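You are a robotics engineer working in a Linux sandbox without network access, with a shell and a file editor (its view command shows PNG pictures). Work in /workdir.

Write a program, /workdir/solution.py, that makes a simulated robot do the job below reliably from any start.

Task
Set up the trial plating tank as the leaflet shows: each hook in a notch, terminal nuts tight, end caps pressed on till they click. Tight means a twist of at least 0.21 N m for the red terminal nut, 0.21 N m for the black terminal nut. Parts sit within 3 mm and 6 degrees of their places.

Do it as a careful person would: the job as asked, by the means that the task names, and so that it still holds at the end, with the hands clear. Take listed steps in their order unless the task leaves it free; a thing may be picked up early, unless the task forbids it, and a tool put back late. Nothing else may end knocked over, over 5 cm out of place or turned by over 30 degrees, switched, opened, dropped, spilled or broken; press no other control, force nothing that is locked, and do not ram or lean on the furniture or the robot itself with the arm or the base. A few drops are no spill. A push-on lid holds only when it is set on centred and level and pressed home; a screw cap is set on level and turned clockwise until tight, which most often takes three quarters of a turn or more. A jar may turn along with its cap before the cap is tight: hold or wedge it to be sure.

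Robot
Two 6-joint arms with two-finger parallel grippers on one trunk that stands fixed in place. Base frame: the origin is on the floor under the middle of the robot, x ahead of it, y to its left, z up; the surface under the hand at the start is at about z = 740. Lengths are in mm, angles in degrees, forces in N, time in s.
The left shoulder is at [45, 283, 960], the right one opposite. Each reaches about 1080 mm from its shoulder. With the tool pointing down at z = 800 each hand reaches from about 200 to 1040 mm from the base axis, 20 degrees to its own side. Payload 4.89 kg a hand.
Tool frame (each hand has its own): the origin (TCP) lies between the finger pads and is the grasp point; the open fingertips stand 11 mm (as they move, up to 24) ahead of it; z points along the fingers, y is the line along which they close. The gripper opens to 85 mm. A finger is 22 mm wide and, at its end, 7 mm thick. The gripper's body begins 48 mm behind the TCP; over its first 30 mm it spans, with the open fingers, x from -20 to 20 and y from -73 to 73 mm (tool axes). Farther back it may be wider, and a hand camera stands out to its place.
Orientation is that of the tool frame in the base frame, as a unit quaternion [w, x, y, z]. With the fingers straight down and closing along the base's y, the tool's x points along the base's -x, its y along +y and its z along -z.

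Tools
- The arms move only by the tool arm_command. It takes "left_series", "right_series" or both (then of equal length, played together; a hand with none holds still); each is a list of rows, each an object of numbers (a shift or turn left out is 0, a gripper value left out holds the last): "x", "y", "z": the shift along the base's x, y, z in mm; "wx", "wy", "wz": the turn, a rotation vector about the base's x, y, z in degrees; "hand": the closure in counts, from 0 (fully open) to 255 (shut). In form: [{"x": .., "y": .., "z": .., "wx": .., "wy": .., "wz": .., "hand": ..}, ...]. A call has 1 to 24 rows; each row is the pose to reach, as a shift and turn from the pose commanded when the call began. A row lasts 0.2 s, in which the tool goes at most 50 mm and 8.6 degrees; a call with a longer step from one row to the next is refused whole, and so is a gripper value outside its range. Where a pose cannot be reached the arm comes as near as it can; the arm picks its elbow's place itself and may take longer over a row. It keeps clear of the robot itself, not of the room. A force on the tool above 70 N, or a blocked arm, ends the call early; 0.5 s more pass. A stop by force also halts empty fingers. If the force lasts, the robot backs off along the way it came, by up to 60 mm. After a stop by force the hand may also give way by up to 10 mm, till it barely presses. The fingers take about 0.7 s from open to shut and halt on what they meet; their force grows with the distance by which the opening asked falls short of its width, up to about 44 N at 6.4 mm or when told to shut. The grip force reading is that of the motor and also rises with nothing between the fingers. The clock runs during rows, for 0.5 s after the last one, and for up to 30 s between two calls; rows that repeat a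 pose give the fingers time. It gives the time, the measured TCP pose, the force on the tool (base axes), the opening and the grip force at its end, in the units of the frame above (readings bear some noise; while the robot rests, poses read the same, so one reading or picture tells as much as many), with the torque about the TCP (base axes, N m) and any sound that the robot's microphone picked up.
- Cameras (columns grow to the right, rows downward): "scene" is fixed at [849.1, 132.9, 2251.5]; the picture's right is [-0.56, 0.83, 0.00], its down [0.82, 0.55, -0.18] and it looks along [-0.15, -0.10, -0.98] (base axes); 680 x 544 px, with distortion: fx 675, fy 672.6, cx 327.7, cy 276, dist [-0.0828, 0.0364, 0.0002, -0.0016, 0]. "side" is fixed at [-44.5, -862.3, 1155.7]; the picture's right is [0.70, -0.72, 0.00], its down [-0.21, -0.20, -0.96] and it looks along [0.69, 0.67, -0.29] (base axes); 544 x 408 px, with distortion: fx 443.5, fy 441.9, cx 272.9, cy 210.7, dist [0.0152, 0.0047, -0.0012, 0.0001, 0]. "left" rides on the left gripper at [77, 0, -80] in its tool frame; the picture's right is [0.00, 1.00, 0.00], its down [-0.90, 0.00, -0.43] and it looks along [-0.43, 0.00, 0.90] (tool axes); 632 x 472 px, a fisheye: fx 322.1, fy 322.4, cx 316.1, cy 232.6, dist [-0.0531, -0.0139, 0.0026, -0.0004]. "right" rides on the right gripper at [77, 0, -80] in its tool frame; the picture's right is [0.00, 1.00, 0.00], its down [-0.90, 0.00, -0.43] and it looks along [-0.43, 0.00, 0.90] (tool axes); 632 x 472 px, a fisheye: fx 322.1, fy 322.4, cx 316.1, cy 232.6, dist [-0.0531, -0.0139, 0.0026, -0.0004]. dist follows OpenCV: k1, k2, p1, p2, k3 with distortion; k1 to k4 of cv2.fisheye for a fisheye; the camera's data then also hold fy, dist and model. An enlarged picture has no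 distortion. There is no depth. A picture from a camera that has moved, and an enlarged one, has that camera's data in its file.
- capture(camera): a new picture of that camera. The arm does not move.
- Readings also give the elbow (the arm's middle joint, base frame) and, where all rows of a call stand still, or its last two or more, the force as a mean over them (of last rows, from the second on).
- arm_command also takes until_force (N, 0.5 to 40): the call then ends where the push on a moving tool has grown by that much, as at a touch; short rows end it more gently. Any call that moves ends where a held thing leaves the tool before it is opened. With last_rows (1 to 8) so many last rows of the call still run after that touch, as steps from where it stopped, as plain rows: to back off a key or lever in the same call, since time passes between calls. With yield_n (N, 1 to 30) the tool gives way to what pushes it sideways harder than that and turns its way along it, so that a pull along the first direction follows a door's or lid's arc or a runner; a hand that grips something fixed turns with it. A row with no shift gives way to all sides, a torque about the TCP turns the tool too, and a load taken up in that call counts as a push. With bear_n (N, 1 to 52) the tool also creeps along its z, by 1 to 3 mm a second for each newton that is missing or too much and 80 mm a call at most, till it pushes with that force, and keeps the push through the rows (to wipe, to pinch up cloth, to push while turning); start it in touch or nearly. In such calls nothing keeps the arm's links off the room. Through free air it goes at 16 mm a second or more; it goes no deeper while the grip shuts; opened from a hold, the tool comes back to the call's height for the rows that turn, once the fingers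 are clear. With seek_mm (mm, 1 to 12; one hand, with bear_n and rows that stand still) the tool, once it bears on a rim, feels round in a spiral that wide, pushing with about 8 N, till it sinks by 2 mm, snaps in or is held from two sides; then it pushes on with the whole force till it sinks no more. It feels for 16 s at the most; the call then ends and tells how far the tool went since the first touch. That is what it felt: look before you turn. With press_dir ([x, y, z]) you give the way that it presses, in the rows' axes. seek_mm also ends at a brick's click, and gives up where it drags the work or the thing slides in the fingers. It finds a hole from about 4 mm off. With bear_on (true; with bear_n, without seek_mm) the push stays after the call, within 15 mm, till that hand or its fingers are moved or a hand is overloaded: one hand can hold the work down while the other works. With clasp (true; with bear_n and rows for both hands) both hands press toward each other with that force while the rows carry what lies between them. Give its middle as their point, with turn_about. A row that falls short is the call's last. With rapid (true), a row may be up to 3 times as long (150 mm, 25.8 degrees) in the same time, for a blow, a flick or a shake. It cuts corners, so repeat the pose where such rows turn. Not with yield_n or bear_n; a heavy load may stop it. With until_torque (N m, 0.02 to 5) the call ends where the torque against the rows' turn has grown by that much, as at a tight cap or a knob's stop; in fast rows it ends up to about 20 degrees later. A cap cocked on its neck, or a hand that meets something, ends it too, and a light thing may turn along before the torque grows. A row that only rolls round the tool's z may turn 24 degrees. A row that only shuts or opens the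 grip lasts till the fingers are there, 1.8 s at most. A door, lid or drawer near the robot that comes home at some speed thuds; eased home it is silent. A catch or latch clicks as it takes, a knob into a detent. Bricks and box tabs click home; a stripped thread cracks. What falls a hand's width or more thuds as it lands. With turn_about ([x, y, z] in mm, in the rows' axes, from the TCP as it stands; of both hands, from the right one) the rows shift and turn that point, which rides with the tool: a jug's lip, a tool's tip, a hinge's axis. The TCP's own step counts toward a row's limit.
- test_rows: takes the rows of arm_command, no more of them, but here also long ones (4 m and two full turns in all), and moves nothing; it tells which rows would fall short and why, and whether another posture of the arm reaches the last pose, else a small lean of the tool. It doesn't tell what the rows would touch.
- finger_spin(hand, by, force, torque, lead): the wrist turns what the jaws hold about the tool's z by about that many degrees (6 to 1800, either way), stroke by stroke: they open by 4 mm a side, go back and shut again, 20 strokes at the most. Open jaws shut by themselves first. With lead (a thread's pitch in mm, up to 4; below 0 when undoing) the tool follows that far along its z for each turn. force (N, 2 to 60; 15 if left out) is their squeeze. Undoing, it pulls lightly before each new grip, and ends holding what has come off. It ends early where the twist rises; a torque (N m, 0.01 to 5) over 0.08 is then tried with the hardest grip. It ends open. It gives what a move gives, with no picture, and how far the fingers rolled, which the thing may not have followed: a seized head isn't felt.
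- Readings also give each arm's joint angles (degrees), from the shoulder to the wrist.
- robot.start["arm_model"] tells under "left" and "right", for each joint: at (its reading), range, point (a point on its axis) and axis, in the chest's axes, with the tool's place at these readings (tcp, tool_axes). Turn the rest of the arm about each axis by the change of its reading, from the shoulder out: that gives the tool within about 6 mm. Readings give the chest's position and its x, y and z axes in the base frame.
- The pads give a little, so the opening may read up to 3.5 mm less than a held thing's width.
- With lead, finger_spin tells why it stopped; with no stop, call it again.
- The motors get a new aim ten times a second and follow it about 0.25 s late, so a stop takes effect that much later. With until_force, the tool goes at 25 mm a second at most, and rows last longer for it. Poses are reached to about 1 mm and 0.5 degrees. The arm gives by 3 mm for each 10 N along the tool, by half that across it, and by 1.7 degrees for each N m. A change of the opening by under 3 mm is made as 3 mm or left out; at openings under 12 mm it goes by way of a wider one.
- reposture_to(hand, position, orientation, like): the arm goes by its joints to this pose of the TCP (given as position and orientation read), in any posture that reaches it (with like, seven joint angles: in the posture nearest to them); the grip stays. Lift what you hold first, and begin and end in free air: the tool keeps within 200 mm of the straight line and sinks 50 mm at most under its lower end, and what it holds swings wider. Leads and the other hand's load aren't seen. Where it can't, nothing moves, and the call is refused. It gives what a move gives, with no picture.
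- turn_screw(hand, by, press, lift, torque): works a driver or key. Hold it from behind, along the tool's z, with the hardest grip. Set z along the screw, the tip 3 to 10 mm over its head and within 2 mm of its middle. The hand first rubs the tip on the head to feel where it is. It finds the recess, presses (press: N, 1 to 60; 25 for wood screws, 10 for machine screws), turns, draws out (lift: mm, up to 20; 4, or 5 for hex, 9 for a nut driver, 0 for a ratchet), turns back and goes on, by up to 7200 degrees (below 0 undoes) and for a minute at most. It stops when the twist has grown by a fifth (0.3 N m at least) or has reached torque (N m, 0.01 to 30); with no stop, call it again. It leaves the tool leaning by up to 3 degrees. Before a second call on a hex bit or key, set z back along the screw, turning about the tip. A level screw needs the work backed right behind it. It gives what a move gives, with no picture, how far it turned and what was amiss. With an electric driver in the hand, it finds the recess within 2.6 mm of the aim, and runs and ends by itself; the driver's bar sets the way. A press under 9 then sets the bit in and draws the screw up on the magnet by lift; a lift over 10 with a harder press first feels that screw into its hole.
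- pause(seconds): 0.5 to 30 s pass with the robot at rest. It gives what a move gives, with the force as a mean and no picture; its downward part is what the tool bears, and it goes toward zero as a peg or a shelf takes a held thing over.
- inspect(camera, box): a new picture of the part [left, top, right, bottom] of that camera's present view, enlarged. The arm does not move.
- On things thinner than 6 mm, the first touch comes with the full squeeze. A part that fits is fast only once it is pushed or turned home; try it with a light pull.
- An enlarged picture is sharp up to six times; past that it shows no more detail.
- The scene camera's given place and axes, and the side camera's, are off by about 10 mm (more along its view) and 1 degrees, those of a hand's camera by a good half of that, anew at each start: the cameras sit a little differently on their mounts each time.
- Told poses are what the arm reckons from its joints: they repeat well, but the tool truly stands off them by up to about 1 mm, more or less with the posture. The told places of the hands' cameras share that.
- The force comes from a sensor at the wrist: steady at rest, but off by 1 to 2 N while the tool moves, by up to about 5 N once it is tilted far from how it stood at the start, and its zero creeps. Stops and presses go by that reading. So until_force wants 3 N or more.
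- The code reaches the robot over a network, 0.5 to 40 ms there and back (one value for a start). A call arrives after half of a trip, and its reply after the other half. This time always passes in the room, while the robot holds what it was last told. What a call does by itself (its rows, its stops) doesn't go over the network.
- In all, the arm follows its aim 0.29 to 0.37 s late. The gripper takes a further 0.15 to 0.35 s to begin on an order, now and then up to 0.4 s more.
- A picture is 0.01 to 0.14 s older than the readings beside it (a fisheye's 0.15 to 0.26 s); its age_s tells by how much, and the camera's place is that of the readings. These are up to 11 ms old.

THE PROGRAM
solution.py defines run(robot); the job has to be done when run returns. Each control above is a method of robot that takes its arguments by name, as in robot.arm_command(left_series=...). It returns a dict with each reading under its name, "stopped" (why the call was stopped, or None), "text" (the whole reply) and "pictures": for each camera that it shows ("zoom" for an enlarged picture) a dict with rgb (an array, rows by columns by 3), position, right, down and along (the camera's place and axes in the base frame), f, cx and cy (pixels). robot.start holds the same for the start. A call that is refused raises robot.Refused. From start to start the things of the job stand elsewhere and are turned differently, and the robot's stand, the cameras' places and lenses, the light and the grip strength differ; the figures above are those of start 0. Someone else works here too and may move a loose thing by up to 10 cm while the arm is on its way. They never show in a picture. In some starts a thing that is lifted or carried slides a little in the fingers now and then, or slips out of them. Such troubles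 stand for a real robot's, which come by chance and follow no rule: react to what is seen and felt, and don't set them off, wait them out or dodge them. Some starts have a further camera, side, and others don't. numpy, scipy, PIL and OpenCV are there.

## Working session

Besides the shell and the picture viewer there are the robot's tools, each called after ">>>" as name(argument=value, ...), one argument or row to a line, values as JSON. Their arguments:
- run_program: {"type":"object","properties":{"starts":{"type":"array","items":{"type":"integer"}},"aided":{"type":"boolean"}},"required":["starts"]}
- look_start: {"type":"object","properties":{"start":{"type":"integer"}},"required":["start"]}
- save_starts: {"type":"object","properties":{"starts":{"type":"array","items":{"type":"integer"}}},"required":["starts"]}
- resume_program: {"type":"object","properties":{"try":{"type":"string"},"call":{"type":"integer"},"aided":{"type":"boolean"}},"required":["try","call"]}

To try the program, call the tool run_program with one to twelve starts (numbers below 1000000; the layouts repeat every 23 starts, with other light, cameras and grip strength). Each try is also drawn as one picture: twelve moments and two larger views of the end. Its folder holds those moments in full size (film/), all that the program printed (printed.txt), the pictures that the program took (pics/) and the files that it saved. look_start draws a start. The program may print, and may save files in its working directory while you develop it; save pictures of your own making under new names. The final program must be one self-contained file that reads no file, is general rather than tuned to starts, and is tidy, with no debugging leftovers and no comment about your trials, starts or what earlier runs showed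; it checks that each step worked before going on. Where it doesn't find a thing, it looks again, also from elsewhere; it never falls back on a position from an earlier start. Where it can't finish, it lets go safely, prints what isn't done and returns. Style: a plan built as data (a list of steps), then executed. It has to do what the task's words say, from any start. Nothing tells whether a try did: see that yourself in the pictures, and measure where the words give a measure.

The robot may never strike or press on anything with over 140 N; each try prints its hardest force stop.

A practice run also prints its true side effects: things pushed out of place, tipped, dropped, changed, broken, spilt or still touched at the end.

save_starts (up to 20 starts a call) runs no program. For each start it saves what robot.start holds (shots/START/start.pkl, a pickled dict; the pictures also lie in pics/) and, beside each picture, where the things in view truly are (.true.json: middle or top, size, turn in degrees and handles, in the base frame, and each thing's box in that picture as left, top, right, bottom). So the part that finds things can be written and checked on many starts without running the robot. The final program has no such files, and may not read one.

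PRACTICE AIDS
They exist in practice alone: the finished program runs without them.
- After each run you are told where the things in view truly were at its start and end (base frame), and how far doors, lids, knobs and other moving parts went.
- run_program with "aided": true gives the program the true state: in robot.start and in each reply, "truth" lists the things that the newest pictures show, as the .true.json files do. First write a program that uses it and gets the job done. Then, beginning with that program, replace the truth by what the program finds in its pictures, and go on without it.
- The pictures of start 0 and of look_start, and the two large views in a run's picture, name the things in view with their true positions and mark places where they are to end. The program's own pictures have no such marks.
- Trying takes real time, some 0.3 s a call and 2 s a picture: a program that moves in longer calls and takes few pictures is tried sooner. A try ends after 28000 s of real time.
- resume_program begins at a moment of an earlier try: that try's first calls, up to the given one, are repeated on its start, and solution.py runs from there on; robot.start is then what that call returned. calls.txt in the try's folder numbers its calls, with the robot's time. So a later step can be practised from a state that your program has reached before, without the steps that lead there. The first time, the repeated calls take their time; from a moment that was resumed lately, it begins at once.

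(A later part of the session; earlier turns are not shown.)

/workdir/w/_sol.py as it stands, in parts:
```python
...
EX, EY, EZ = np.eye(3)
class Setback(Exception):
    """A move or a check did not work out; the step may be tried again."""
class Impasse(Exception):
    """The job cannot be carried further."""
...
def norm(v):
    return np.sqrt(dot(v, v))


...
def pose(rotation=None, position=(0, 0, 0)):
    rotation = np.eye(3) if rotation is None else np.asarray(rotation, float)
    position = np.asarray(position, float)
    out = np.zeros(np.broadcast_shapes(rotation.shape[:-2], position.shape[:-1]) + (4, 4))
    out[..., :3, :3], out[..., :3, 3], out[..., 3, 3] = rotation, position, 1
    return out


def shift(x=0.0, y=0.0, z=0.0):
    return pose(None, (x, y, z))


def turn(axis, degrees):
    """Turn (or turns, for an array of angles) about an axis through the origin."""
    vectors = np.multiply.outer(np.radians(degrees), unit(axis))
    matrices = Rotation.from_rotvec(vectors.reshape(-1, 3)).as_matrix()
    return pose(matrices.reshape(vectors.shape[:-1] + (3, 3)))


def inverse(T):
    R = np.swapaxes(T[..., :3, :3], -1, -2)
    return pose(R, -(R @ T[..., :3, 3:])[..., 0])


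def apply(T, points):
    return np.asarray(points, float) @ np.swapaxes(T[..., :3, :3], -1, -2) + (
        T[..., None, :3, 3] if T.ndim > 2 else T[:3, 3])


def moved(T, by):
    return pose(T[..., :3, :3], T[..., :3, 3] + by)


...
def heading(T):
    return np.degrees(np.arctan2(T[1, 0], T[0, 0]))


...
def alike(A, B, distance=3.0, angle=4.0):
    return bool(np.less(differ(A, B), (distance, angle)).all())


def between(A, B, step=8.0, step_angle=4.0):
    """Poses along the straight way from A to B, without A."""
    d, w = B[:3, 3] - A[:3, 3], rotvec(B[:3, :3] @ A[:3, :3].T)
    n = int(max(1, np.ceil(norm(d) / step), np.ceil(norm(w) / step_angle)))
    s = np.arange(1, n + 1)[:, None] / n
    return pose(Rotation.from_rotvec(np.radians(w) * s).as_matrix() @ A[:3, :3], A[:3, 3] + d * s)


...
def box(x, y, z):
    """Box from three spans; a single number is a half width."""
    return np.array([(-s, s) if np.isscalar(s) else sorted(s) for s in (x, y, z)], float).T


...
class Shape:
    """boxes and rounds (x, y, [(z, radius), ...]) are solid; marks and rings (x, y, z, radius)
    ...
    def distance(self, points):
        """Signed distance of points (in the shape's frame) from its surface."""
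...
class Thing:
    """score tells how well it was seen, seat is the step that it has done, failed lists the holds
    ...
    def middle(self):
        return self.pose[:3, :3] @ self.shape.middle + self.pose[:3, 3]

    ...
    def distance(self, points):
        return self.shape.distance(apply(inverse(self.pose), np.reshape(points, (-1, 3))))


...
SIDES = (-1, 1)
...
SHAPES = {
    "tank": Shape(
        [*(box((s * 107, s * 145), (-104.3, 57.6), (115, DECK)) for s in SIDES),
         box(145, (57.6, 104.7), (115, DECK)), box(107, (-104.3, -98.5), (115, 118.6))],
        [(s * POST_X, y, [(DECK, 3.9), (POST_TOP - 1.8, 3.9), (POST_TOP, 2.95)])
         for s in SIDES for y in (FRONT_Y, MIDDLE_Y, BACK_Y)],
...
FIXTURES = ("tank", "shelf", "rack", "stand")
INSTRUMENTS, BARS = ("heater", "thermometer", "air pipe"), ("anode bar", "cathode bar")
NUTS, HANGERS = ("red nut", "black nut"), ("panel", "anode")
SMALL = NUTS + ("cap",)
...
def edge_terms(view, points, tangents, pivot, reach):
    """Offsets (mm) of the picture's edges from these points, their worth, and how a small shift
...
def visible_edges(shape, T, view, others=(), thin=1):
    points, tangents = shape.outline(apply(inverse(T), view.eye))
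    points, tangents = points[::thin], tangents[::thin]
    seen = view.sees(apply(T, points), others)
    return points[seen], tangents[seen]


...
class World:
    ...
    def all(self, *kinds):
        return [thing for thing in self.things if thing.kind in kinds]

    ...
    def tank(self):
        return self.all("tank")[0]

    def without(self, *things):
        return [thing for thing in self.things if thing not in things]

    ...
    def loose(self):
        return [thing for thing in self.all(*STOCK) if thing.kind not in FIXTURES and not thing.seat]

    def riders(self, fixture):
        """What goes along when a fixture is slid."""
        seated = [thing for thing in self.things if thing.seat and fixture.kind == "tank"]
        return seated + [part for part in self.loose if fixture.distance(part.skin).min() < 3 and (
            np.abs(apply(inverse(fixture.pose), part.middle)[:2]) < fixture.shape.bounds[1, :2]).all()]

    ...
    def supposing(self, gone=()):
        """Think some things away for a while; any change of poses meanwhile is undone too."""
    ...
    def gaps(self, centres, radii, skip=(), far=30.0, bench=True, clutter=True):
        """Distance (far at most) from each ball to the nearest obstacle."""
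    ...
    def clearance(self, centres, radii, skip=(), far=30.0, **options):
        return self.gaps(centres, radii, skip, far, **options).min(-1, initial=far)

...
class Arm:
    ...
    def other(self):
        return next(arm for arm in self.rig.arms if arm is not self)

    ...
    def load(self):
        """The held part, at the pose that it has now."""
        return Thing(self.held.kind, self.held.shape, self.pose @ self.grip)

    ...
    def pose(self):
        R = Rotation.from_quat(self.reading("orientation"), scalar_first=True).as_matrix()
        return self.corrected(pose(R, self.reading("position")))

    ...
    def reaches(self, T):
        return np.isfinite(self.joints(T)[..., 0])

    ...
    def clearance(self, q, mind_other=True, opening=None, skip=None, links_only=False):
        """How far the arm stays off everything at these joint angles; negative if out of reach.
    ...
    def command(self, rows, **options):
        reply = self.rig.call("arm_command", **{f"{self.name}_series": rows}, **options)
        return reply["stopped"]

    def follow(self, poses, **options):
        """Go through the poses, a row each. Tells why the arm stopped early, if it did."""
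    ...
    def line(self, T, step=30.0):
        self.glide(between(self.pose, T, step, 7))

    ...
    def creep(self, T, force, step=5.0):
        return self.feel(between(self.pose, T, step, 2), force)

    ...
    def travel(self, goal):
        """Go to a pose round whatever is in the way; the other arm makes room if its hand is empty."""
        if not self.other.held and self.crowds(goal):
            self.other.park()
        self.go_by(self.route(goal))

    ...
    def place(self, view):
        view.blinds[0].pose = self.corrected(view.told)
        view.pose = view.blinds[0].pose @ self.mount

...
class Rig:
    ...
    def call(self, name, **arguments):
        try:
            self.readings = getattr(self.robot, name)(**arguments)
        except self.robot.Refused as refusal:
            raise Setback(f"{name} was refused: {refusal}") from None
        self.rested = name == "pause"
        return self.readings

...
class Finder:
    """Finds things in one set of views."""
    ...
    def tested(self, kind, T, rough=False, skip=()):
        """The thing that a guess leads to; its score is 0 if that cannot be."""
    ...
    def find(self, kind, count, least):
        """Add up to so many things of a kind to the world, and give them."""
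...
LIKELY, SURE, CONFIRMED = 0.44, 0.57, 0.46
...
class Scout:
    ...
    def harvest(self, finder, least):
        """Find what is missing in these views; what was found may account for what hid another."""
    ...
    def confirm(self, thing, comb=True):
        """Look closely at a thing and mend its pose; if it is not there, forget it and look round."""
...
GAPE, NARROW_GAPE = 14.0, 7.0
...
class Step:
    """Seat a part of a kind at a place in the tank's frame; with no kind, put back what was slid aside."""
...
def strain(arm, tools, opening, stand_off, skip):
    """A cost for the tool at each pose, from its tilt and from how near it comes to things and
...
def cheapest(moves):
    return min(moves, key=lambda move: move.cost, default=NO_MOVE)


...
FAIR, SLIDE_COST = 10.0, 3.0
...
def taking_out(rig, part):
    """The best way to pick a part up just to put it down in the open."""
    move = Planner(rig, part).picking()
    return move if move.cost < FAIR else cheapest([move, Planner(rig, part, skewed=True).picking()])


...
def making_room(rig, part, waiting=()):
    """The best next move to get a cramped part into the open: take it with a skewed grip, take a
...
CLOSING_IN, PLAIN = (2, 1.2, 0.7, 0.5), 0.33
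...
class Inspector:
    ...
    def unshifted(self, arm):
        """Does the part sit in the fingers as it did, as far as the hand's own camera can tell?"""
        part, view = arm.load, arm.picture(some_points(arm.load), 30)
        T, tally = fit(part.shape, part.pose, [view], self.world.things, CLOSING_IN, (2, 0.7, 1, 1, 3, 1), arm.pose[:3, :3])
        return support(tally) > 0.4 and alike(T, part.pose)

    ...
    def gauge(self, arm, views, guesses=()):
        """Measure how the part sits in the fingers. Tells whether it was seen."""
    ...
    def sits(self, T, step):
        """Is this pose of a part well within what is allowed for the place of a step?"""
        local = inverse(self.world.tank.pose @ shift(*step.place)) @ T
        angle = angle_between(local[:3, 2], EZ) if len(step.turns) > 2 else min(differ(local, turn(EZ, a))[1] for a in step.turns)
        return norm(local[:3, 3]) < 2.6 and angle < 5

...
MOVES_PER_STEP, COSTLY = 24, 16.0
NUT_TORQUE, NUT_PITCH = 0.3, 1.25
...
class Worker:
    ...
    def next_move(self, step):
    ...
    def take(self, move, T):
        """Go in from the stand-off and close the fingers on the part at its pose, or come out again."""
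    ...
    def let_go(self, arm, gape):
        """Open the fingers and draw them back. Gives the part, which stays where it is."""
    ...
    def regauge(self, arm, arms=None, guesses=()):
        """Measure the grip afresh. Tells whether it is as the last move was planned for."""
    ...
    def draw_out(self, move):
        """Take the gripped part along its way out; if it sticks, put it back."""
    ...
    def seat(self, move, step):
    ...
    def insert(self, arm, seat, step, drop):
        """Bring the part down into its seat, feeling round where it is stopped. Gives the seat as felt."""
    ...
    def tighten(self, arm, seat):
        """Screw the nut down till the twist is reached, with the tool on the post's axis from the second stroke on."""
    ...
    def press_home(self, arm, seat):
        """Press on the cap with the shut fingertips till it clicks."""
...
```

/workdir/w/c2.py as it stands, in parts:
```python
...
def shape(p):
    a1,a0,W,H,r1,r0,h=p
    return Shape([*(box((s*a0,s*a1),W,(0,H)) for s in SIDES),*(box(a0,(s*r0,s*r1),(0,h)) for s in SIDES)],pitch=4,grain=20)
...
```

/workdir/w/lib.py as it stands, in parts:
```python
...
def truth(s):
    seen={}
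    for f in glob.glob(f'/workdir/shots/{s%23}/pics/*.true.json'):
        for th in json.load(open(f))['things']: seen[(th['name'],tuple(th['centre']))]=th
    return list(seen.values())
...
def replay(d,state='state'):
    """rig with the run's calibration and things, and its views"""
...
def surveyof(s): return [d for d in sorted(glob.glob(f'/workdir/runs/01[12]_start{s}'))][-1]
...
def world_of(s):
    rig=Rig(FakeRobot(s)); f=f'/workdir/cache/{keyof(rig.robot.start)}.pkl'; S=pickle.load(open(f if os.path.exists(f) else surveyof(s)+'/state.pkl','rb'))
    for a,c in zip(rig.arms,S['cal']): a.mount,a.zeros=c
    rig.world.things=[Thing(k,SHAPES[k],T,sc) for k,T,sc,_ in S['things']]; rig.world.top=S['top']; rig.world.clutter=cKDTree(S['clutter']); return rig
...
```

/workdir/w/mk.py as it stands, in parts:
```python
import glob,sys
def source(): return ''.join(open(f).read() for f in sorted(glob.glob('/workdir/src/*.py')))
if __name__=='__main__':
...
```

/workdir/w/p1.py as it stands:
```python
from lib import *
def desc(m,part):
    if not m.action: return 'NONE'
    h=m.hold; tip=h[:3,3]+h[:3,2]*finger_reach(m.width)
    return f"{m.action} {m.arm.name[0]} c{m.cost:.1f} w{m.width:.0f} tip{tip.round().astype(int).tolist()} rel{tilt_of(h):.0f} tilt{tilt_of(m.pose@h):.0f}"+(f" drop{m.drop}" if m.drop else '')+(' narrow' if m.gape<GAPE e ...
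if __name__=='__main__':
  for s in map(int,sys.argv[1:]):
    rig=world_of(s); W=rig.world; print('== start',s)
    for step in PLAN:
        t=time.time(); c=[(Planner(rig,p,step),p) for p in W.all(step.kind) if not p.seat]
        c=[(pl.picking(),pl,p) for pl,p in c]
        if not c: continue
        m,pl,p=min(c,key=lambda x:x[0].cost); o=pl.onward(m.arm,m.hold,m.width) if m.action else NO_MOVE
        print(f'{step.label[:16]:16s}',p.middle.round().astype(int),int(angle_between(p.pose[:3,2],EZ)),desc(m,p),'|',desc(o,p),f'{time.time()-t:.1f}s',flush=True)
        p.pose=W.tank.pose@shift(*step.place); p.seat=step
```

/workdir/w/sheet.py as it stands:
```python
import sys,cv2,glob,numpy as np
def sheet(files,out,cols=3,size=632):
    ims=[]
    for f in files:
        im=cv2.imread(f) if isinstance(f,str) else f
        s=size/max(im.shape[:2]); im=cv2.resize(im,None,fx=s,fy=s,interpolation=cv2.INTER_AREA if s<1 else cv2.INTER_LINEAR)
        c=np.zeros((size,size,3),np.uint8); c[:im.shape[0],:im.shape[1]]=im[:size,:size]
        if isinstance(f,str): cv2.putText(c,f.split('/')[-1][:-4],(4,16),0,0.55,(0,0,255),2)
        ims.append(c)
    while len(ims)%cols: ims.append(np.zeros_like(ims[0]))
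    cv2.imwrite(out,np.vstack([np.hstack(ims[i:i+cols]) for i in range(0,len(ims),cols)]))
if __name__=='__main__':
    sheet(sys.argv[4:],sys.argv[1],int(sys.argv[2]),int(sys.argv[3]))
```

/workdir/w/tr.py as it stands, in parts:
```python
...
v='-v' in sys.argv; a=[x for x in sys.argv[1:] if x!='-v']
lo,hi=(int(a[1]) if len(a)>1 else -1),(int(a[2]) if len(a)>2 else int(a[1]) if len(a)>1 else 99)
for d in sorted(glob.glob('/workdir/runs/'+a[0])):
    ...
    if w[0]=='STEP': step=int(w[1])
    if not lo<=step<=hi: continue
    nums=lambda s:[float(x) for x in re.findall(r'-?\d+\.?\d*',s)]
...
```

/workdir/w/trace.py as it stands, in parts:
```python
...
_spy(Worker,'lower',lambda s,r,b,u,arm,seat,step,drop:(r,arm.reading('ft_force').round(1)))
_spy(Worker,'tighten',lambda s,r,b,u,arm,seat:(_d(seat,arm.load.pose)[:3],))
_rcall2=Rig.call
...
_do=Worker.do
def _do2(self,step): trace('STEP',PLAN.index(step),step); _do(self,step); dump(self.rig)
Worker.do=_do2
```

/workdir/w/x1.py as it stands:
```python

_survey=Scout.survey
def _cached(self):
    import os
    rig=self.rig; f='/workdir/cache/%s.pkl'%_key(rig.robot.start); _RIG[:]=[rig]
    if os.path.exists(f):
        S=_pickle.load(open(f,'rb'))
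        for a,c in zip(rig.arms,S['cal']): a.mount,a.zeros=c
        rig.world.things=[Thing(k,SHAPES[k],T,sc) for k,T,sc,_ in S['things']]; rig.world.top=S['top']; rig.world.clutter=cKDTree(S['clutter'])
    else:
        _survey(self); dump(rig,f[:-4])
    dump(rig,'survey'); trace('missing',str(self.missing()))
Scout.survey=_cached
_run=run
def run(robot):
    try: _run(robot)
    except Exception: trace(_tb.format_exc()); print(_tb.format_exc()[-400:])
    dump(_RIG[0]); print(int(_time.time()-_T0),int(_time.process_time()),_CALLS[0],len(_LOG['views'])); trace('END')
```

View /workdir/w/a.png

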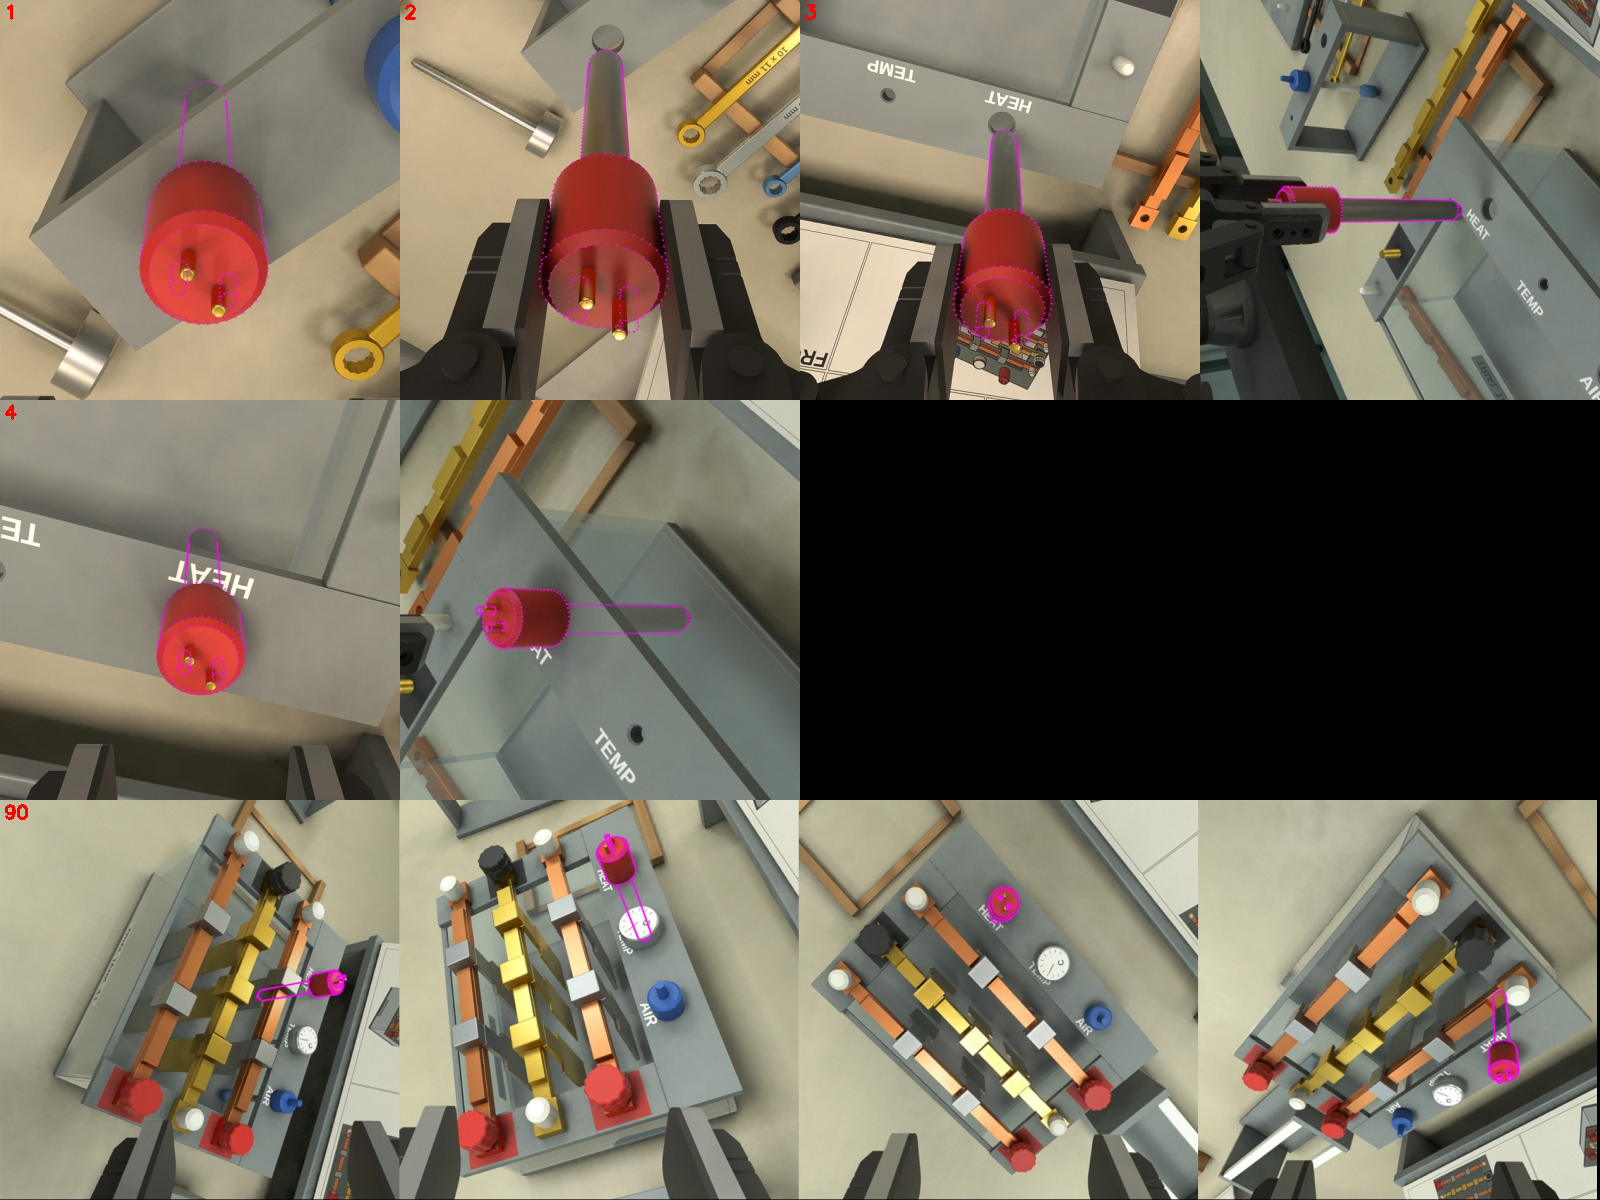

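```bash
cd /workdir; cat > w/ed.py <<'E'
def sub(f,a,b,n=1):
    f='/workdir/src/'+f+'.py'; s=open(f).read(); assert s.count(a)==n,(f,s.count(a),a); open(f,'w').write(s.replace(a,b))
E
cp -r src src_ctx6; python3 - <<'E'
import sys; sys.path.insert(0,'w')
from ed import sub
# models
sub('15_models','''    "shelf": Shape(''','''    "cradle": Shape([*(box((s * 74, s * 85.5), 61, (0, 14)) for s in SIDES),
                     *(box(74, (s * 51.5, s * 61), (0, 4)) for s in SIDES)], pitch=4, grain=20),
    "shelf": Shape(''')
sub('15_models','''(27.6, 13), (29.6, 11),
                     more=[(s * 5, 0, [(29.6, 1.65), (37.7, 1.65)]) for s in SIDES]),''','''(27.6, 13), (29.6, 11), more=PINS),''')
sub('15_models','''SIDES = (-1, 1)
''','''SIDES = (-1, 1)
PINS = [(s * 5, 0, [(29.6, 1.65), (37.7, 1.65)]) for s in SIDES]
''')
sub('15_models','''SHAPES["black nut"] = SHAPES["red nut"]''','''SHAPES["black nut"], SHAPES["pins"] = SHAPES["red nut"], Shape(rounds=PINS, pitch=1.0)''')
sub('15_models','''FIXTURES = ("tank", "shelf", "rack", "stand")''','''FIXTURES = ("tank", "shelf", "rack", "stand", "cradle")''')
sub('15_models','''STOCK = {"tank": 1, "shelf": 1, "rack": 1, "stand": 1, "heater": 1, "air pipe": 1, "anode bar": 2, "cathode bar": 1,
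         "panel": 3,''','''STOCK = {**dict.fromkeys(FIXTURES, 1), "heater": 1, "air pipe": 1, "anode bar": 2, "cathode bar": 1,
         "panel": 3,''')
# pins
sub('20_fit','''def support(tally):''','''def rolled(kind, T, views, others):
    """The pose of a part; for the heater, rolled till its pins lie on edges of the views."""
    if kind != "heater":
        return T
    poses, found = T @ turn(EZ, np.arange(-90, 90, 3)), np.zeros(60)
    for (k, guess), view in itertools.product(enumerate(poses), views):
        points, tangents = visible_edges(SHAPES["pins"], guess, view, [*others, Thing(kind, SHAPES[kind], guess)])
        if len(points):
            found[k] += edge_terms(view, apply(guess, points), tangents @ guess[:3, :3].T, 0, 0.4)[1].sum()
    return poses[found.argmax()] if found.max() > 0 else T


def support(tally):''')
sub('55_detect','''    elif kind == "heater":
        turns = [(middle, EZ, angle) for angle in range(30, 180, 30)]
''','')
sub('55_detect','''        sound = len(views) > 1 and''','''        T = T if rough else rolled(kind, T, views[:6], others)
        sound = len(views) > 1 and''')
# arm
sub('40_arm','''self.limits[0, 2], self.limits[:, 4] = 14, (22, 158)''','''self.limits[1, 0], self.limits[0, 2], self.limits[:, 4] = 60, 14, (22, 158)''')
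sub('40_arm','''    def back_off(self):''','''    def relax(self):
        """Give way till the tool no longer pushes."""
        self.command([{}] * 6, yield_n=3)

    def back_off(self):''')
sub('40_arm','''        self.robot, self.readings, self.rested = robot, robot.start, True''','''        self.robot, self.readings, self.rested, self.heard = robot, robot.start, True, ""''')
sub('40_arm','''        self.rested = name == "pause"
''','''        self.rested, self.heard = name == "pause", self.heard + str(self.readings.get("heard") or "")
''')
# scout
sub('60_scout','''        for kind in FIXTURES:
            finder.find(kind, 1, LIKELY)
        if not self.world.all("tank"):
            raise Setback("the tank was not found")
        found = self.harvest(finder, LIKELY)
''','''        for kind in FIXTURES[:-1]:
            finder.find(kind, 1, LIKELY)
        if not self.world.all("tank"):
            raise Setback("the tank was not found")
        found = self.harvest(finder, LIKELY)
        finder.find("cradle", 1, LIKELY)
''')
sub('60_scout','''        with self.world.supposing([fixture, *self.world.riders(fixture)]):
            found = [finder.tested(fixture.kind, finder.tested(fixture.kind, fixture.pose, True).pose)]
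            if found[0].score < LIKELY:
                found = finder.find(fixture.kind, 1, LIKELY)
''','''        found = [finder.tested(fixture.kind, finder.tested(fixture.kind, fixture.pose, True, [fixture]).pose, False, [fixture])]
        if found[0].score < LIKELY:
            with self.world.supposing([fixture, *self.world.riders(fixture)]):
                found = finder.find(fixture.kind, 1, LIKELY - 0.1)
''')
sub('60_scout','''            gap = arm.clearance(q[k, options], bool(hand)) - 10 * bool(hand)''','''            gap = arm.clearance(q[k, options], bool(arm.other.held)) - 10 * bool(hand)''')
# grips
sub('70_grips','''    """Seat a part of a kind at a place in the tank's frame; with no kind, put back what was slid aside."""
    label: str
    kind: str
    place: tuple
''','''    """Seat a part of a kind at a place in the tank's frame; steps with no kind clear and tidy the bench."""
    label: str
    kind: str = None
    place: tuple = None
''')
sub('70_grips','''        return (0, 3, 6) if self.kind in HANGERS + INSTRUMENTS else (0,)''','''        return (0, 3, 6) if self.kind in HANGERS + INSTRUMENTS else (3.5,) if self.kind == "cap" else (0,)''')
sub('70_grips','''        merit = self.world.gaps(cells, 0, self.skip, 150, bench=False) - np.abs(cells[:, :2] - (420, 0)) @ (0.1, 0.08)
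''','''        room = [replace(thing, pose=thing.home).distance(cells) for thing in self.world.things if thing.home is not None]
        room = np.min([*room, self.world.gaps(cells, 0, self.skip, 150, bench=False)], 0)
        merit = room - np.abs(cells[:, :2] - (420, 0)) @ (0.1, 0.08)
''')
sub('70_grips','''        cost += strain(arm, poses @ hold, width + GAPE, None, self.skip)
''','''        cost += strain(arm, poses @ hold, width + GAPE, None, self.skip) + self.whim(len(cost))
''')
sub('70_grips','''        cost += np.maximum(0, sum(wrists) + 100) / 60
''','''        cost += np.maximum(0, sum(wrists) + 100) / 60 + self.whim(len(cost))
''')
sub('70_grips','''    # --- getting the part out
''','''    def whim(self, count):
        """Random costs, so that a move that has failed is not planned just the same again."""
        return self.rig.random.random(count) * min(len(self.part.failed), 4) / 2

    # --- getting the part out
''')
sub('75_room','''def sliding_clear(''','''def hemmed_in(rig, part):
    """Is a part so near the tank that it cannot be got at, whatever else is taken away?"""
    with rig.world.supposing([other for other in rig.world.loose if other is not part]):
        return rig.world.tank.distance(part.skin).min() < 70 and taking_out(rig, part).cost >= FAIR


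def sliding_clear(''')
# inspector
sub('78_inspect','''        part.pose = T if there else part.pose
''','''        part.pose = rolled(part.kind, T, [view], self.world.without(part)) if there else part.pose
''')
sub('78_inspect','''            arm.grip = inverse(arm.pose) @ found[np.argmax(scores)][0]
        return max(scores) > PLAIN

    def base(self, step):
        """What a step's part is seated on."""
        bars = [bar for bar in self.world.all(*BARS) if step.kind in HANGERS and bar.seat and bar.seat.place[1] == step.place[1]]
        return bars[0] if bars else self.world.tank
''','''            arm.grip = inverse(arm.pose) @ rolled(part.kind, found[np.argmax(scores)][0], views, others)
        return max(scores) > PLAIN

    def bar_at(self, step):
        return next((bar for bar in self.world.all(*BARS) if bar.seat and bar.seat.place[1] == step.place[1]), None)

    def base(self, step):
        """What the seat of a step is measured from."""
        return step.kind in HANGERS and self.bar_at(step) or self.world.tank
''')
sub('78_inspect','''        return support(tally) > PLAIN - 0.05 and self.sits(inverse(drift) @ T, part.seat)

    def verify(self, part, views):
        """Check a seated part, from further sides if these views leave a doubt; if it is amiss, it counts as loose."""
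''','''        T = rolled(part.kind, T, views, self.world.without(part))
        return support(tally) > PLAIN - 0.05 and self.sits(inverse(drift) @ T, part.seat)

    def verify(self, part, views):
        """Is a part in its seat? Looks from further sides if these views leave a doubt; if amiss, it counts as loose."""
''')
sub('78_inspect','''                self.scout.confirm(part)

''','''                self.scout.confirm(part)
        return bool(part.seat)

''')
# worker
sub('80_work','MOVES_PER_STEP, COSTLY = 24, 16.0','MOVES_PER_STEP, COSTLY = 40, 16.0')
sub('80_work','''    def done(self, step):
        return any(thing.seat is step for thing in self.world.things) if step.kind else not self.displaced

    def do(self, step):
        """Make moves until a step is done; a move that fails is mistrusted from then on."""
''','''    @cached_property
    def cramped(self):
        return [part for part in self.world.loose if hemmed_in(self.rig, part)]

    def done(self, step):
        if step is CLEAR:
            return not any(part in self.world.things and not part.rests for part in self.cramped)
        return not self.displaced if step is TIDY else any(thing.seat is step for thing in self.world.things)

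    def do(self, step):
        """Make moves until a step is done, and any before it that have come undone. A move that
        fails is mistrusted from then on."""
''')
sub('80_work','''                move = self.next_move(step)
                if move.action:
                    self.actions[move.action](move, step)
''','''                due = next(one for one in PLAN if one is step or one.kind and not self.done(one))
                move = self.next_move(due)
                if move.action:
                    self.actions[move.action](move, due)
''')
sub('80_work','''        if not step.kind:
            return cheapest(''','''        if step is CLEAR:
            part = next(part for part in self.cramped if part in self.world.things and not part.rests)
            move = making_room(self.rig, part)
            if not move.action or len(part.failed) > 5:
                self.cramped.remove(part)
            return move
        if step is TIDY:
            return cheapest(''')
sub('80_work','''            part.confirmed = self.scout.confirm(part)
            return
        part.confirmed = False
        try:
            self.take(move, part.pose)
            self.draw_out(move)
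''','''            part.confirmed = self.scout.confirm(part)
            return
        part.confirmed = False
        if not alike(part.pose, move.pose, 5, 12):
            return
        try:
            self.take(move, part.pose)
            self.draw_out(move, step)
''')
sub('80_work','''        if move.skewed or not self.inspector.unshifted(arm):
            self.regauge(''','''        if arm.held and (move.skewed or not self.inspector.unshifted(arm)):
            self.regauge(''')
sub('80_work','''    def draw_out(self, move):
        """Take the gripped part along its way out; if it sticks, put it back."""
''','''    def draw_out(self, move, step):
        """Take the gripped part along its way out; if it sticks, put it back. A cap that sticks on
        its peg is fast, and a nut that sticks on its post has only to be tightened."""
''')
sub('80_work','''                self.let_go(arm, move.gape)
                raise Setback(f"the {part.kind} did not come free")
''','''                seat = self.world.tank.pose @ shift(*step.place or (0, 0, 0))
                if part.kind == step.kind and part.kind in SMALL and norm((part.pose - seat)[:2, 3]) < 3 < part.pose[2, 2] * 3.05:
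                    if part.kind in NUTS:
                        self.tighten(arm, part.pose, 0)
                    self.let_go(arm, GAPE)
                    part.pose, part.seat = seat, step
                    return
                self.let_go(arm, move.gape)
                raise Setback(f"the {part.kind} did not come free")
''')
sub('80_work','''@ move.hold, 5) < 1:''','''@ move.hold, 5) < 3:''')
sub('80_work','''                arm.creep(move.pose @ inverse(grip), 30, 4)
''','''                arm.creep(move.pose @ inverse(grip), 40 if fixture.kind == "tank" else 25, 4)
            arm.relax()
''')
sub('80_work','''            if part.kind == step.kind and fixture''','''            if (part.kind == step.kind or step is CLEAR and part in self.cramped) and fixture''')
sub('80_work','''        arm.firm = self.inspector.gauge(arm, views)
        if not (arm.firm and alike(before, arm.load.pose)):
            return None
''','''        arm.firm = self.inspector.gauge(arm, views)
        if not (arm.firm and alike(before, arm.load.pose)):
            return None
        if step.kind in SMALL and not self.inspector.verify(self.inspector.bar_at(step), views):
            return None
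''')
sub('80_work','''        if step.kind in NUTS:
            self.tighten(arm, felt)
        part = self.let_go(arm, 14 if step.kind in NUTS else 10)
        if step.kind == "cap":
            self.press_home(arm, felt)
''','''        if step.kind in NUTS:
            self.tighten(arm, felt, 1200)
        part = self.let_go(arm, GAPE if step.kind in NUTS else 10)
        if step.kind == "cap" and not self.press_home(arm, felt):
            self.scout.confirm(part)
            raise Setback("the cap did not click")
''')
sub('80_work','''    def tighten(self, arm, seat):
        """Screw the nut down till the twist is reached, with the tool on the post's axis from the second stroke on."""
        rolled = 0
''','''    def tighten(self, arm, seat, least):
        """Screw the nut down till the twist is reached, with the tool on the post's axis from the
        second stroke on. If that takes less than the least turn, it is cocked and is taken off again."""
        turn_made = 0
''')
sub('80_work','''            rolled += reply''','''            turn_made += reply''')
sub('80_work','''            self.let_go(arm, 14)
            raise Impasse("a nut does not get tight")
        if rolled < 1200:
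            self.rig.call("finger_spin", hand=arm.name, by=-rolled - 360, force=30, lead=-NUT_PITCH)
''','''            self.scout.confirm(self.let_go(arm, GAPE))
            raise Setback("the nut did not get tight")
        if turn_made < least:
            self.rig.call("finger_spin", hand=arm.name, by=-turn_made - 360, force=30, lead=-NUT_PITCH)
''')
sub('80_work','''        """Press on the cap with the shut fingertips till it clicks."""''','''        """Press on the cap with the shut fingertips. Tells whether it has clicked."""''')
sub('80_work','''            clicked = "snap" in str(self.rig.readings.get("heard"))
            arm.line(above if clicked or force == 40 else moved(top, 5 * EZ))
            if clicked:
                return
        raise Impasse("a cap does not click")
''','''            arm.follow(between(arm.pose, moved(arm.pose, 5 * EZ)))
            if "snap" in self.rig.heard:
                break
        arm.follow(between(arm.pose, above, 30))
        return "snap" in self.rig.heard
''')
sub('80_work','''        arm.travel(hover @ move.hold)
        rolled = tool @ turn(EZ, np.arange(0, 360 if step.kind in NUTS else 1, 60))
        arm.claims = [*rolled[arm.reaches(rolled)],''','''        arm.travel(hover @ move.hold)
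        self.rig.heard, rolls = "", tool @ turn(EZ, np.arange(0, 360 if step.kind in NUTS else 1, 60))
        arm.claims = [*rolls[arm.reaches(rolls)],''')
sub('90_job','''TIDY = Step("whatever was slid aside back in its place", None, None)
PLAN = [
''','''CLEAR = Step("parts that lie too near the tank moved into the open while it is empty")
TIDY = Step("whatever was slid aside back in its place")
PLAN = [
    CLEAR,
    TIDY,
''')
sub('90_job','''    left = [step.label for step in PLAN if not worker.done(step)]''','''    left = [step.label for step in PLAN[2:] if not worker.done(step)]''')
E
sed -i "s/lambda s,r,b,u,arm,seat:(_d(seat/lambda s,r,b,u,arm,seat,least:(_d(seat/; s/trace('STEP',PLAN.index(step),step)/trace('STEP',PLAN.index(step)-2,step)/" w/trace.py; sed -i "s/if not lo<=step<=hi/if not lo<=step<=hi/; s/if len(a)>1 else -1)/if len(a)>1 else -3)/" w/tr.py; cat w/p4.py; cat w/mk.py
```

```text
from p1 import *
def sim(s):
    rig=world_of(s); W=rig.world; out=[]; t=time.time(); code=''
    for n,step in enumerate(PLAN[:19]):
        for it in range(8):
            parts=[p for p in W.loose if p.kind==step.kind]
            if not parts: code+='?'; break
            m=cheapest(Planner(rig,p,step).picking() for p in parts)
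            if m.action:
                p=m.part; o=Planner(rig,p,step).onward(m.arm,m.hold,m.width); code+=o.action[0]
                if m.cost>9: out.append(f'{n}:c{m.cost:.0f}')
                if o.action=='rest': p.pose=o.pose; p.rests+=1; continue
                p.pose=W.tank.pose@shift(*step.place); p.seat=step; break
            for p in parts:
                m=making_room(rig,p)
                if m.action: break
            if not m.action:
                code+='X'; out.append(f'{n}:{p.kind}{p.middle.round().astype(int).tolist()}'); p.pose=W.tank.pose@shift(*step.place); p.seat=step; break
            if m.action=='slide':
                code+=m.part.kind[0].upper(); out.append(f'{m.part.kind}{(m.pose-m.part.pose)[:2,3].round().astype(int).tolist()}c{m.cost:.0f}'); m.part.home=m.part.pose if m.part.home is None else m.part.home; W.carry(m.part,m.pose)
            else:
                code+='K' if m.skewed else 'N'; out.append(f'k{m.cost:.0f}'); m.part.pose=Planner(rig,m.part).onward(m.arm,m.hold,m.width).pose
        else: code+='L'
    for f in W.things:
        if f.home is not None: m=sliding(rig,f,f.home); code+='<' if m.action else '!'; W.carry(f,f.home)
    print(s,code,f'{time.time()-t:.0f}s',' '.join(out),flush=True)
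if __name__=='__main__':
    for s in map(int,sys.argv[1:]): sim(s)
import glob,sys
def source(): return ''.join(open(f).read() for f in sorted(glob.glob('/workdir/src/*.py')))
if __name__=='__main__':
    s=source()
    for f in sys.argv[1:]: s+='\n\n'+open(f).read()
    open('/workdir/solution.py','w').write(s.rstrip()+'\n'); compile(s,'solution.py','exec'); print(s.count('\n'),'lines')
```

```bash
cd /workdir; export OMP_NUM_THREADS=1 OPENBLAS_NUM_THREADS=1; python3 - <<'E'
import sys; sys.path.insert(0,'w')
from ed import sub
sub('80_work','''                seat = self.world.tank.pose @ shift(*step.place or (0, 0, 0))
                if part.kind == step.kind and part.kind in SMALL and norm((part.pose - seat)[:2, 3]) < 3 < part.pose[2, 2] * 3.05:
                    if part.kind in NUTS:
                        self.tighten(arm, part.pose, 0)
                    self.let_go(arm, GAPE)
                    part.pose, part.seat = seat, step
                    return
                self.let_go(arm, move.gape)
                raise Setback(f"the {part.kind} did not come free")
''','''                fast = part.kind in SMALL and part.kind == step.kind and self.inspector.on_post(part, step)
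                if fast and part.kind in NUTS:
                    self.tighten(arm, part.pose, 0)
                self.let_go(arm, GAPE if fast else move.gape)
                if not fast:
                    raise Setback(f"the {part.kind} did not come free")
                part.pose, part.seat = self.world.tank.pose @ shift(*step.place), step
                return
''')
sub('78_inspect','''    def shows_seated(''','''    def on_post(self, part, step):
        local = inverse(self.world.tank.pose @ shift(*step.place)) @ part.pose
        return norm(local[:2, 3]) < 3 and local[2, 3] < (4 if part.kind == "cap" else 10) and local[2, 2] > 0.99

    def shows_seated(''')
E
cat > w/c3.py <<'E'
from lib import *
for s in map(int,sys.argv[1:]):
    rig,V=replay(surveyof(s)); w=world_of(s).world; f=Finder(w,V['over']); f.lines; t=time.time()
    c=f.find('cradle',1,0.3); t=time.time()-t
    h=w.all('heater')[0]; T=f.tested('heater',h.pose,False,(h,)).pose
    tr=[x for x in truth(s) if 'heater' in x['name']][0]
    print(s,[(x.middle.round().tolist(),round(heading(x.pose)),round(x.score,2)) for x in c],'%.1fs'%t,'heater',round(heading(h.pose))%180,round(heading(T))%180,round(tr['turn'])%180 if 'turn' in tr else tr,tr['tilt'],flush=True)
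E
python3 w/lib.py; (python3 w/c3.py 0 1 2 3 4 5 6 7 8 9 10 11 > w/o2.txt 2>&1 &  python3 w/c3.py 12 13 14 15 16 17 18 19 20 21 22 > w/o3.txt 2>&1; wait); cat w/o2.txt w/o3.txt
```

```text
0 [([653.0, 159.0, 748.0], 3, 0.47)] 0.6s heater 93 95 {'name': 'immersion heater', 'centre': [714.0, 291.0, 820.0], 'size': [26.0, 26.0, 136.0], 'yaw': -86.0, 'tilt': 0, 'foot_top_z': [752.0, 888.0], 'box': [346, 304, 369, 332]} 0
1 [] 0.5s heater 100 100 {'name': 'immersion heater', 'centre': [624.0, 236.0, 820.0], 'size': [26.0, 26.0, 136.0], 'yaw': -80.0, 'tilt': 0, 'foot_top_z': [752.0, 888.0], 'box': [328, 230, 350, 260]} 0
2 [([628.0, 181.0, 746.0], -175, 0.51)] 0.7s heater 90 89 {'name': 'immersion heater', 'centre': [753.0, 300.0, 820.0], 'size': [26.0, 26.0, 136.0], 'yaw': -90.0, 'tilt': 0, 'foot_top_z': [752.0, 888.0], 'box': [279, 224, 310, 264]} 0
3 [([721.0, 250.0, 747.0], 178, 0.53)] 0.6s heater 90 92 {'name': 'immersion heater', 'centre': [702.0, 398.0, 820.0], 'size': [26.0, 26.0, 136.0], 'yaw': -87.0, 'tilt': 0, 'foot_top_z': [752.0, 888.0], 'box': [268, 187, 299, 225]} 0
4 [([702.0, 218.0, 748.0], 180, 0.58)] 0.7s heater 82 89 {'name': 'immersion heater', 'centre': [737.0, 366.0, 820.0], 'size': [26.0, 26.0, 136.0], 'yaw': -92.0, 'tilt': 0, 'foot_top_z': [752.0, 888.0], 'box': [372, 234, 407, 296]} 0
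5 [([673.0, 176.0, 746.0], 176, 0.55)] 0.5s heater 117 77 {'name': 'immersion heater', 'centre': [659.0, 329.0, 820.0], 'size': [26.0, 26.0, 136.0], 'yaw': -101.0, 'tilt': 0, 'foot_top_z': [752.0, 888.0], 'box': [369, 244, 400, 304]} 0
6 [] 0.5s heater 99 101 {'name': 'immersion heater', 'centre': [916.0, 431.0, 820.0], 'size': [26.0, 26.0, 136.0], 'yaw': -80.0, 'tilt': 0, 'foot_top_z': [752.0, 888.0], 'box': [311, 344, 328, 368]} 0
7 [] 0.5s heater 77 76 {'name': 'immersion heater', 'centre': [785.0, 249.0, 820.0], 'size': [26.0, 26.0, 136.0], 'yaw': -103.0, 'tilt': 0, 'foot_top_z': [752.0, 888.0], 'box': [300, 340, 317, 364]} 0
8 [([684.0, 170.0, 747.0], -180, 0.5)] 0.7s heater 100 100 {'name': 'immersion heater', 'centre': [705.0, 339.0, 820.0], 'size': [26.0, 26.0, 136.0], 'yaw': -80.0, 'tilt': 0, 'foot_top_z': [752.0, 888.0], 'box': [353, 274, 378, 306]} 0
9 [([631.0, 222.0, 747.0], -1, 0.46)] 0.7s heater 87 90 {'name': 'immersion heater', 'centre': [698.0, 377.0, 820.0], 'size': [26.0, 26.0, 136.0], 'yaw': -91.0, 'tilt': 0, 'foot_top_z': [752.0, 888.0], 'box': [328, 241, 349, 270]} 0
10 [([763.0, 78.0, 747.0], -180, 0.49)] 0.8s heater 87 88 {'name': 'immersion heater', 'centre': [879.0, 222.0, 820.0], 'size': [26.0, 26.0, 136.0], 'yaw': -90.0, 'tilt': 0, 'foot_top_z': [752.0, 888.0], 'box': [323, 370, 339, 392]} 0
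11 [] 1.0s heater 92 92 {'name': 'immersion heater', 'centre': [773.0, 277.0, 820.0], 'size': [26.0, 26.0, 136.0], 'yaw': -88.0, 'tilt': 0, 'foot_top_z': [752.0, 888.0], 'box': [375, 300, 410, 367]} 0
12 [] 0.7s heater 148 98 {'name': 'immersion heater', 'centre': [856.0, 369.0, 820.0], 'size': [26.0, 26.0, 136.0], 'yaw': -84.0, 'tilt': 0, 'foot_top_z': [752.0, 888.0], 'box': [339, 382, 359, 406]} 0
13 [] 0.7s heater 89 86 {'name': 'immersion heater', 'centre': [856.0, 224.0, 820.0], 'size': [26.0, 26.0, 136.0], 'yaw': -94.0, 'tilt': 0, 'foot_top_z': [752.0, 888.0], 'box': [366, 312, 393, 371]} 0
14 [([706.0, 221.0, 747.0], 1, 0.48)] 0.6s heater 87 90 {'name': 'immersion heater', 'centre': [745.0, 335.0, 820.0], 'size': [26.0, 26.0, 136.0], 'yaw': -93.0, 'tilt': 0, 'foot_top_z': [752.0, 888.0], 'box': [348, 331, 370, 358]} 0
15 [([690.0, 255.0, 747.0], 177, 0.55)] 0.7s heater 87 89 {'name': 'immersion heater', 'centre': [767.0, 381.0, 820.0], 'size': [26.0, 26.0, 136.0], 'yaw': -94.0, 'tilt': 0, 'foot_top_z': [752.0, 888.0], 'box': [196, 273, 232, 345]} 0
16 [([675.0, 220.0, 748.0], 3, 0.58)] 0.7s heater 103 105 {'name': 'immersion heater', 'centre': [763.0, 404.0, 820.0], 'size': [26.0, 26.0, 136.0], 'yaw': -76.0, 'tilt': 0, 'foot_top_z': [752.0, 888.0], 'box': [353, 252, 385, 292]} 0
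17 [] 0.7s heater 82 76 {'name': 'immersion heater', 'centre': [679.0, 430.0, 820.0], 'size': [26.0, 26.0, 136.0], 'yaw': -101.0, 'tilt': 0, 'foot_top_z': [752.0, 888.0], 'box': [329, 231, 362, 274]} 0
18 [([650.0, -19.0, 749.0], -179, 0.37)] 1.2s heater 89 91 {'name': 'immersion heater', 'centre': [705.0, 305.0, 820.0], 'size': [26.0, 26.0, 136.0], 'yaw': -89.0, 'tilt': 0, 'foot_top_z': [752.0, 888.0], 'box': [291, 302, 315, 334]} 0
19 [([774.0, 132.0, 746.0], 179, 0.43)] 0.6s heater 66 64 {'name': 'immersion heater', 'centre': [804.0, 256.0, 820.0], 'size': [26.0, 26.0, 136.0], 'yaw': -114.0, 'tilt': 0, 'foot_top_z': [752.0, 888.0], 'box': [316, 274, 338, 336]} 0
20 [([647.0, 260.0, 748.0], 179, 0.51)] 0.7s heater 86 89 {'name': 'immersion heater', 'centre': [680.0, 393.0, 820.0], 'size': [26.0, 26.0, 136.0], 'yaw': -92.0, 'tilt': 0, 'foot_top_z': [752.0, 888.0], 'box': [321, 327, 347, 361]} 0
21 [] 0.3s heater 96 97 {'name': 'immersion heater', 'centre': [667.0, 438.0, 820.0], 'size': [26.0, 26.0, 136.0], 'yaw': -83.0, 'tilt': 0, 'foot_top_z': [752.0, 888.0], 'box': [385, 244, 411, 273]} 0
22 [([589.0, 162.0, 745.0], 2, 0.4)] 0.9s heater 67 103 {'name': 'immersion heater', 'centre': [716.0, 340.0, 820.0], 'size': [26.0, 26.0, 136.0], 'yaw': -75.0, 'tilt': 0, 'foot_top_z': [752.0, 888.0], 'box': [401, 287, 416, 314]} 0
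```

```bash
cd /workdir; export OMP_NUM_THREADS=1 OPENBLAS_NUM_THREADS=1; python3 - <<'E'
import sys; sys.path.insert(0,'w')
from ed import sub
sub('55_detect','''        if kind in INSTRUMENTS:
            yield [stand''','''        if kind == "cradle":
            yield [shift(*bar.middle[:2], self.world.top) @ turn(EZ, heading(bar.pose)) @ shift(x, y) for bar in self.world.all(*BARS)
                   if bar.middle[2] > self.world.top + 15 for x in (-8, 0, 8) for y in (-42, 0, 42)]
        if kind in INSTRUMENTS:
            yield [stand''')
sub('60_scout','finder.find("cradle", 1, LIKELY)','finder.find("cradle", 1, LIKELY - 0.05)')
E
sed -i "s/c=f.find('cradle',1,0.3)/c=f.find('cradle',1,0.39)/; s/,'heater',round.*flush/,flush/" w/c3.py;  python3 w/lib.py; (python3 w/c3.py  1 6 7 11 12 > w/o2.txt 2>&1 &  python3 w/c3.py 13 17 18 21 22 > w/o3.txt 2>&1; wait); cat w/o2.txt w/o3.txt
```

```text
1 [([656.0, 66.0, 747.0], -172, 0.48)] 1.4s
6 [([847.0, 281.0, 747.0], 6, 0.51)] 1.2s
7 [] 1.8s
11 [([678.0, 109.0, 745.0], -179, 0.44)] 1.3s
12 [([739.0, 221.0, 746.0], -179, 0.5)] 1.3s
13 [([779.0, 81.0, 746.0], -8, 0.44)] 1.6s
17 [([601.0, 262.0, 746.0], -1, 0.39)] 1.1s
18 [([650.0, -19.0, 749.0], 1, 0.4)] 1.1s
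21 [([572.0, 283.0, 746.0], 174, 0.4)] 1.0s
22 [([589.0, 162.0, 745.0], 2, 0.4)] 0.9s
```

```bash
cd /workdir; export OMP_NUM_THREADS=1 OPENBLAS_NUM_THREADS=1; python3 - <<'E'
import sys; sys.path.insert(0,'w')
from lib import *
w=world_of(18).world; print([(t.kind,t.middle.round().tolist()) for t in w.all('tank',*BARS)])
for s in (1,19,20,22,0,6):
    rig=world_of(s); t=time.time(); print(s,[(p.kind,p.middle.round().tolist()) for p in rig.world.loose if hemmed_in(rig,p)],round(time.time()-t))
E
python3 w/mk.py w/trace.py w/x1.py
```

```text
[('tank', [670.0, -86.0, 812.0]), ('anode bar', [663.0, 118.0, 762.0]), ('anode bar', [657.0, 160.0, 762.0]), ('cathode bar', [651.0, 202.0, 762.0])]
1 [('anode', [768.0, -178.0, 744.0])] 3
19 [('anode', [692.0, -232.0, 745.0])] 7
20 [('anode', [780.0, -87.0, 746.0])] 3
22 [('red nut', [784.0, -133.0, 751.0])] 2
0 [] 3
6 [('panel', [971.0, -70.0, 745.0])] 5
2874 lines
```

```bash
cd /workdir; export OMP_NUM_THREADS=1 OPENBLAS_NUM_THREADS=1; python3 - <<'E'
import sys; sys.path.insert(0,'w')
from ed import sub
c='''        if kind == "cradle":
            yield [shift(*bar.middle[:2], self.world.top) @ turn(EZ, heading(bar.pose)) @ shift(x, y) for bar in self.world.all(*BARS)
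                   if bar.middle[2] > self.world.top + 15 for x in (-8, 0, 8) for y in (-42, 0, 42)]
'''
sub('55_detect',c,'')
sub('55_detect','''        if len(shape.boxes):
            shortest''',c+'''        if len(shape.boxes):
            shortest''')
E
python3 w/lib.py; python3 w/c3.py 18 0; python3 w/mk.py w/trace.py w/x1.py
```

```text
18 [([656.0, 162.0, 748.0], 9, 0.47)] 0.9s
0 [([653.0, 159.0, 748.0], 4, 0.49)] 0.6s
2874 lines
```

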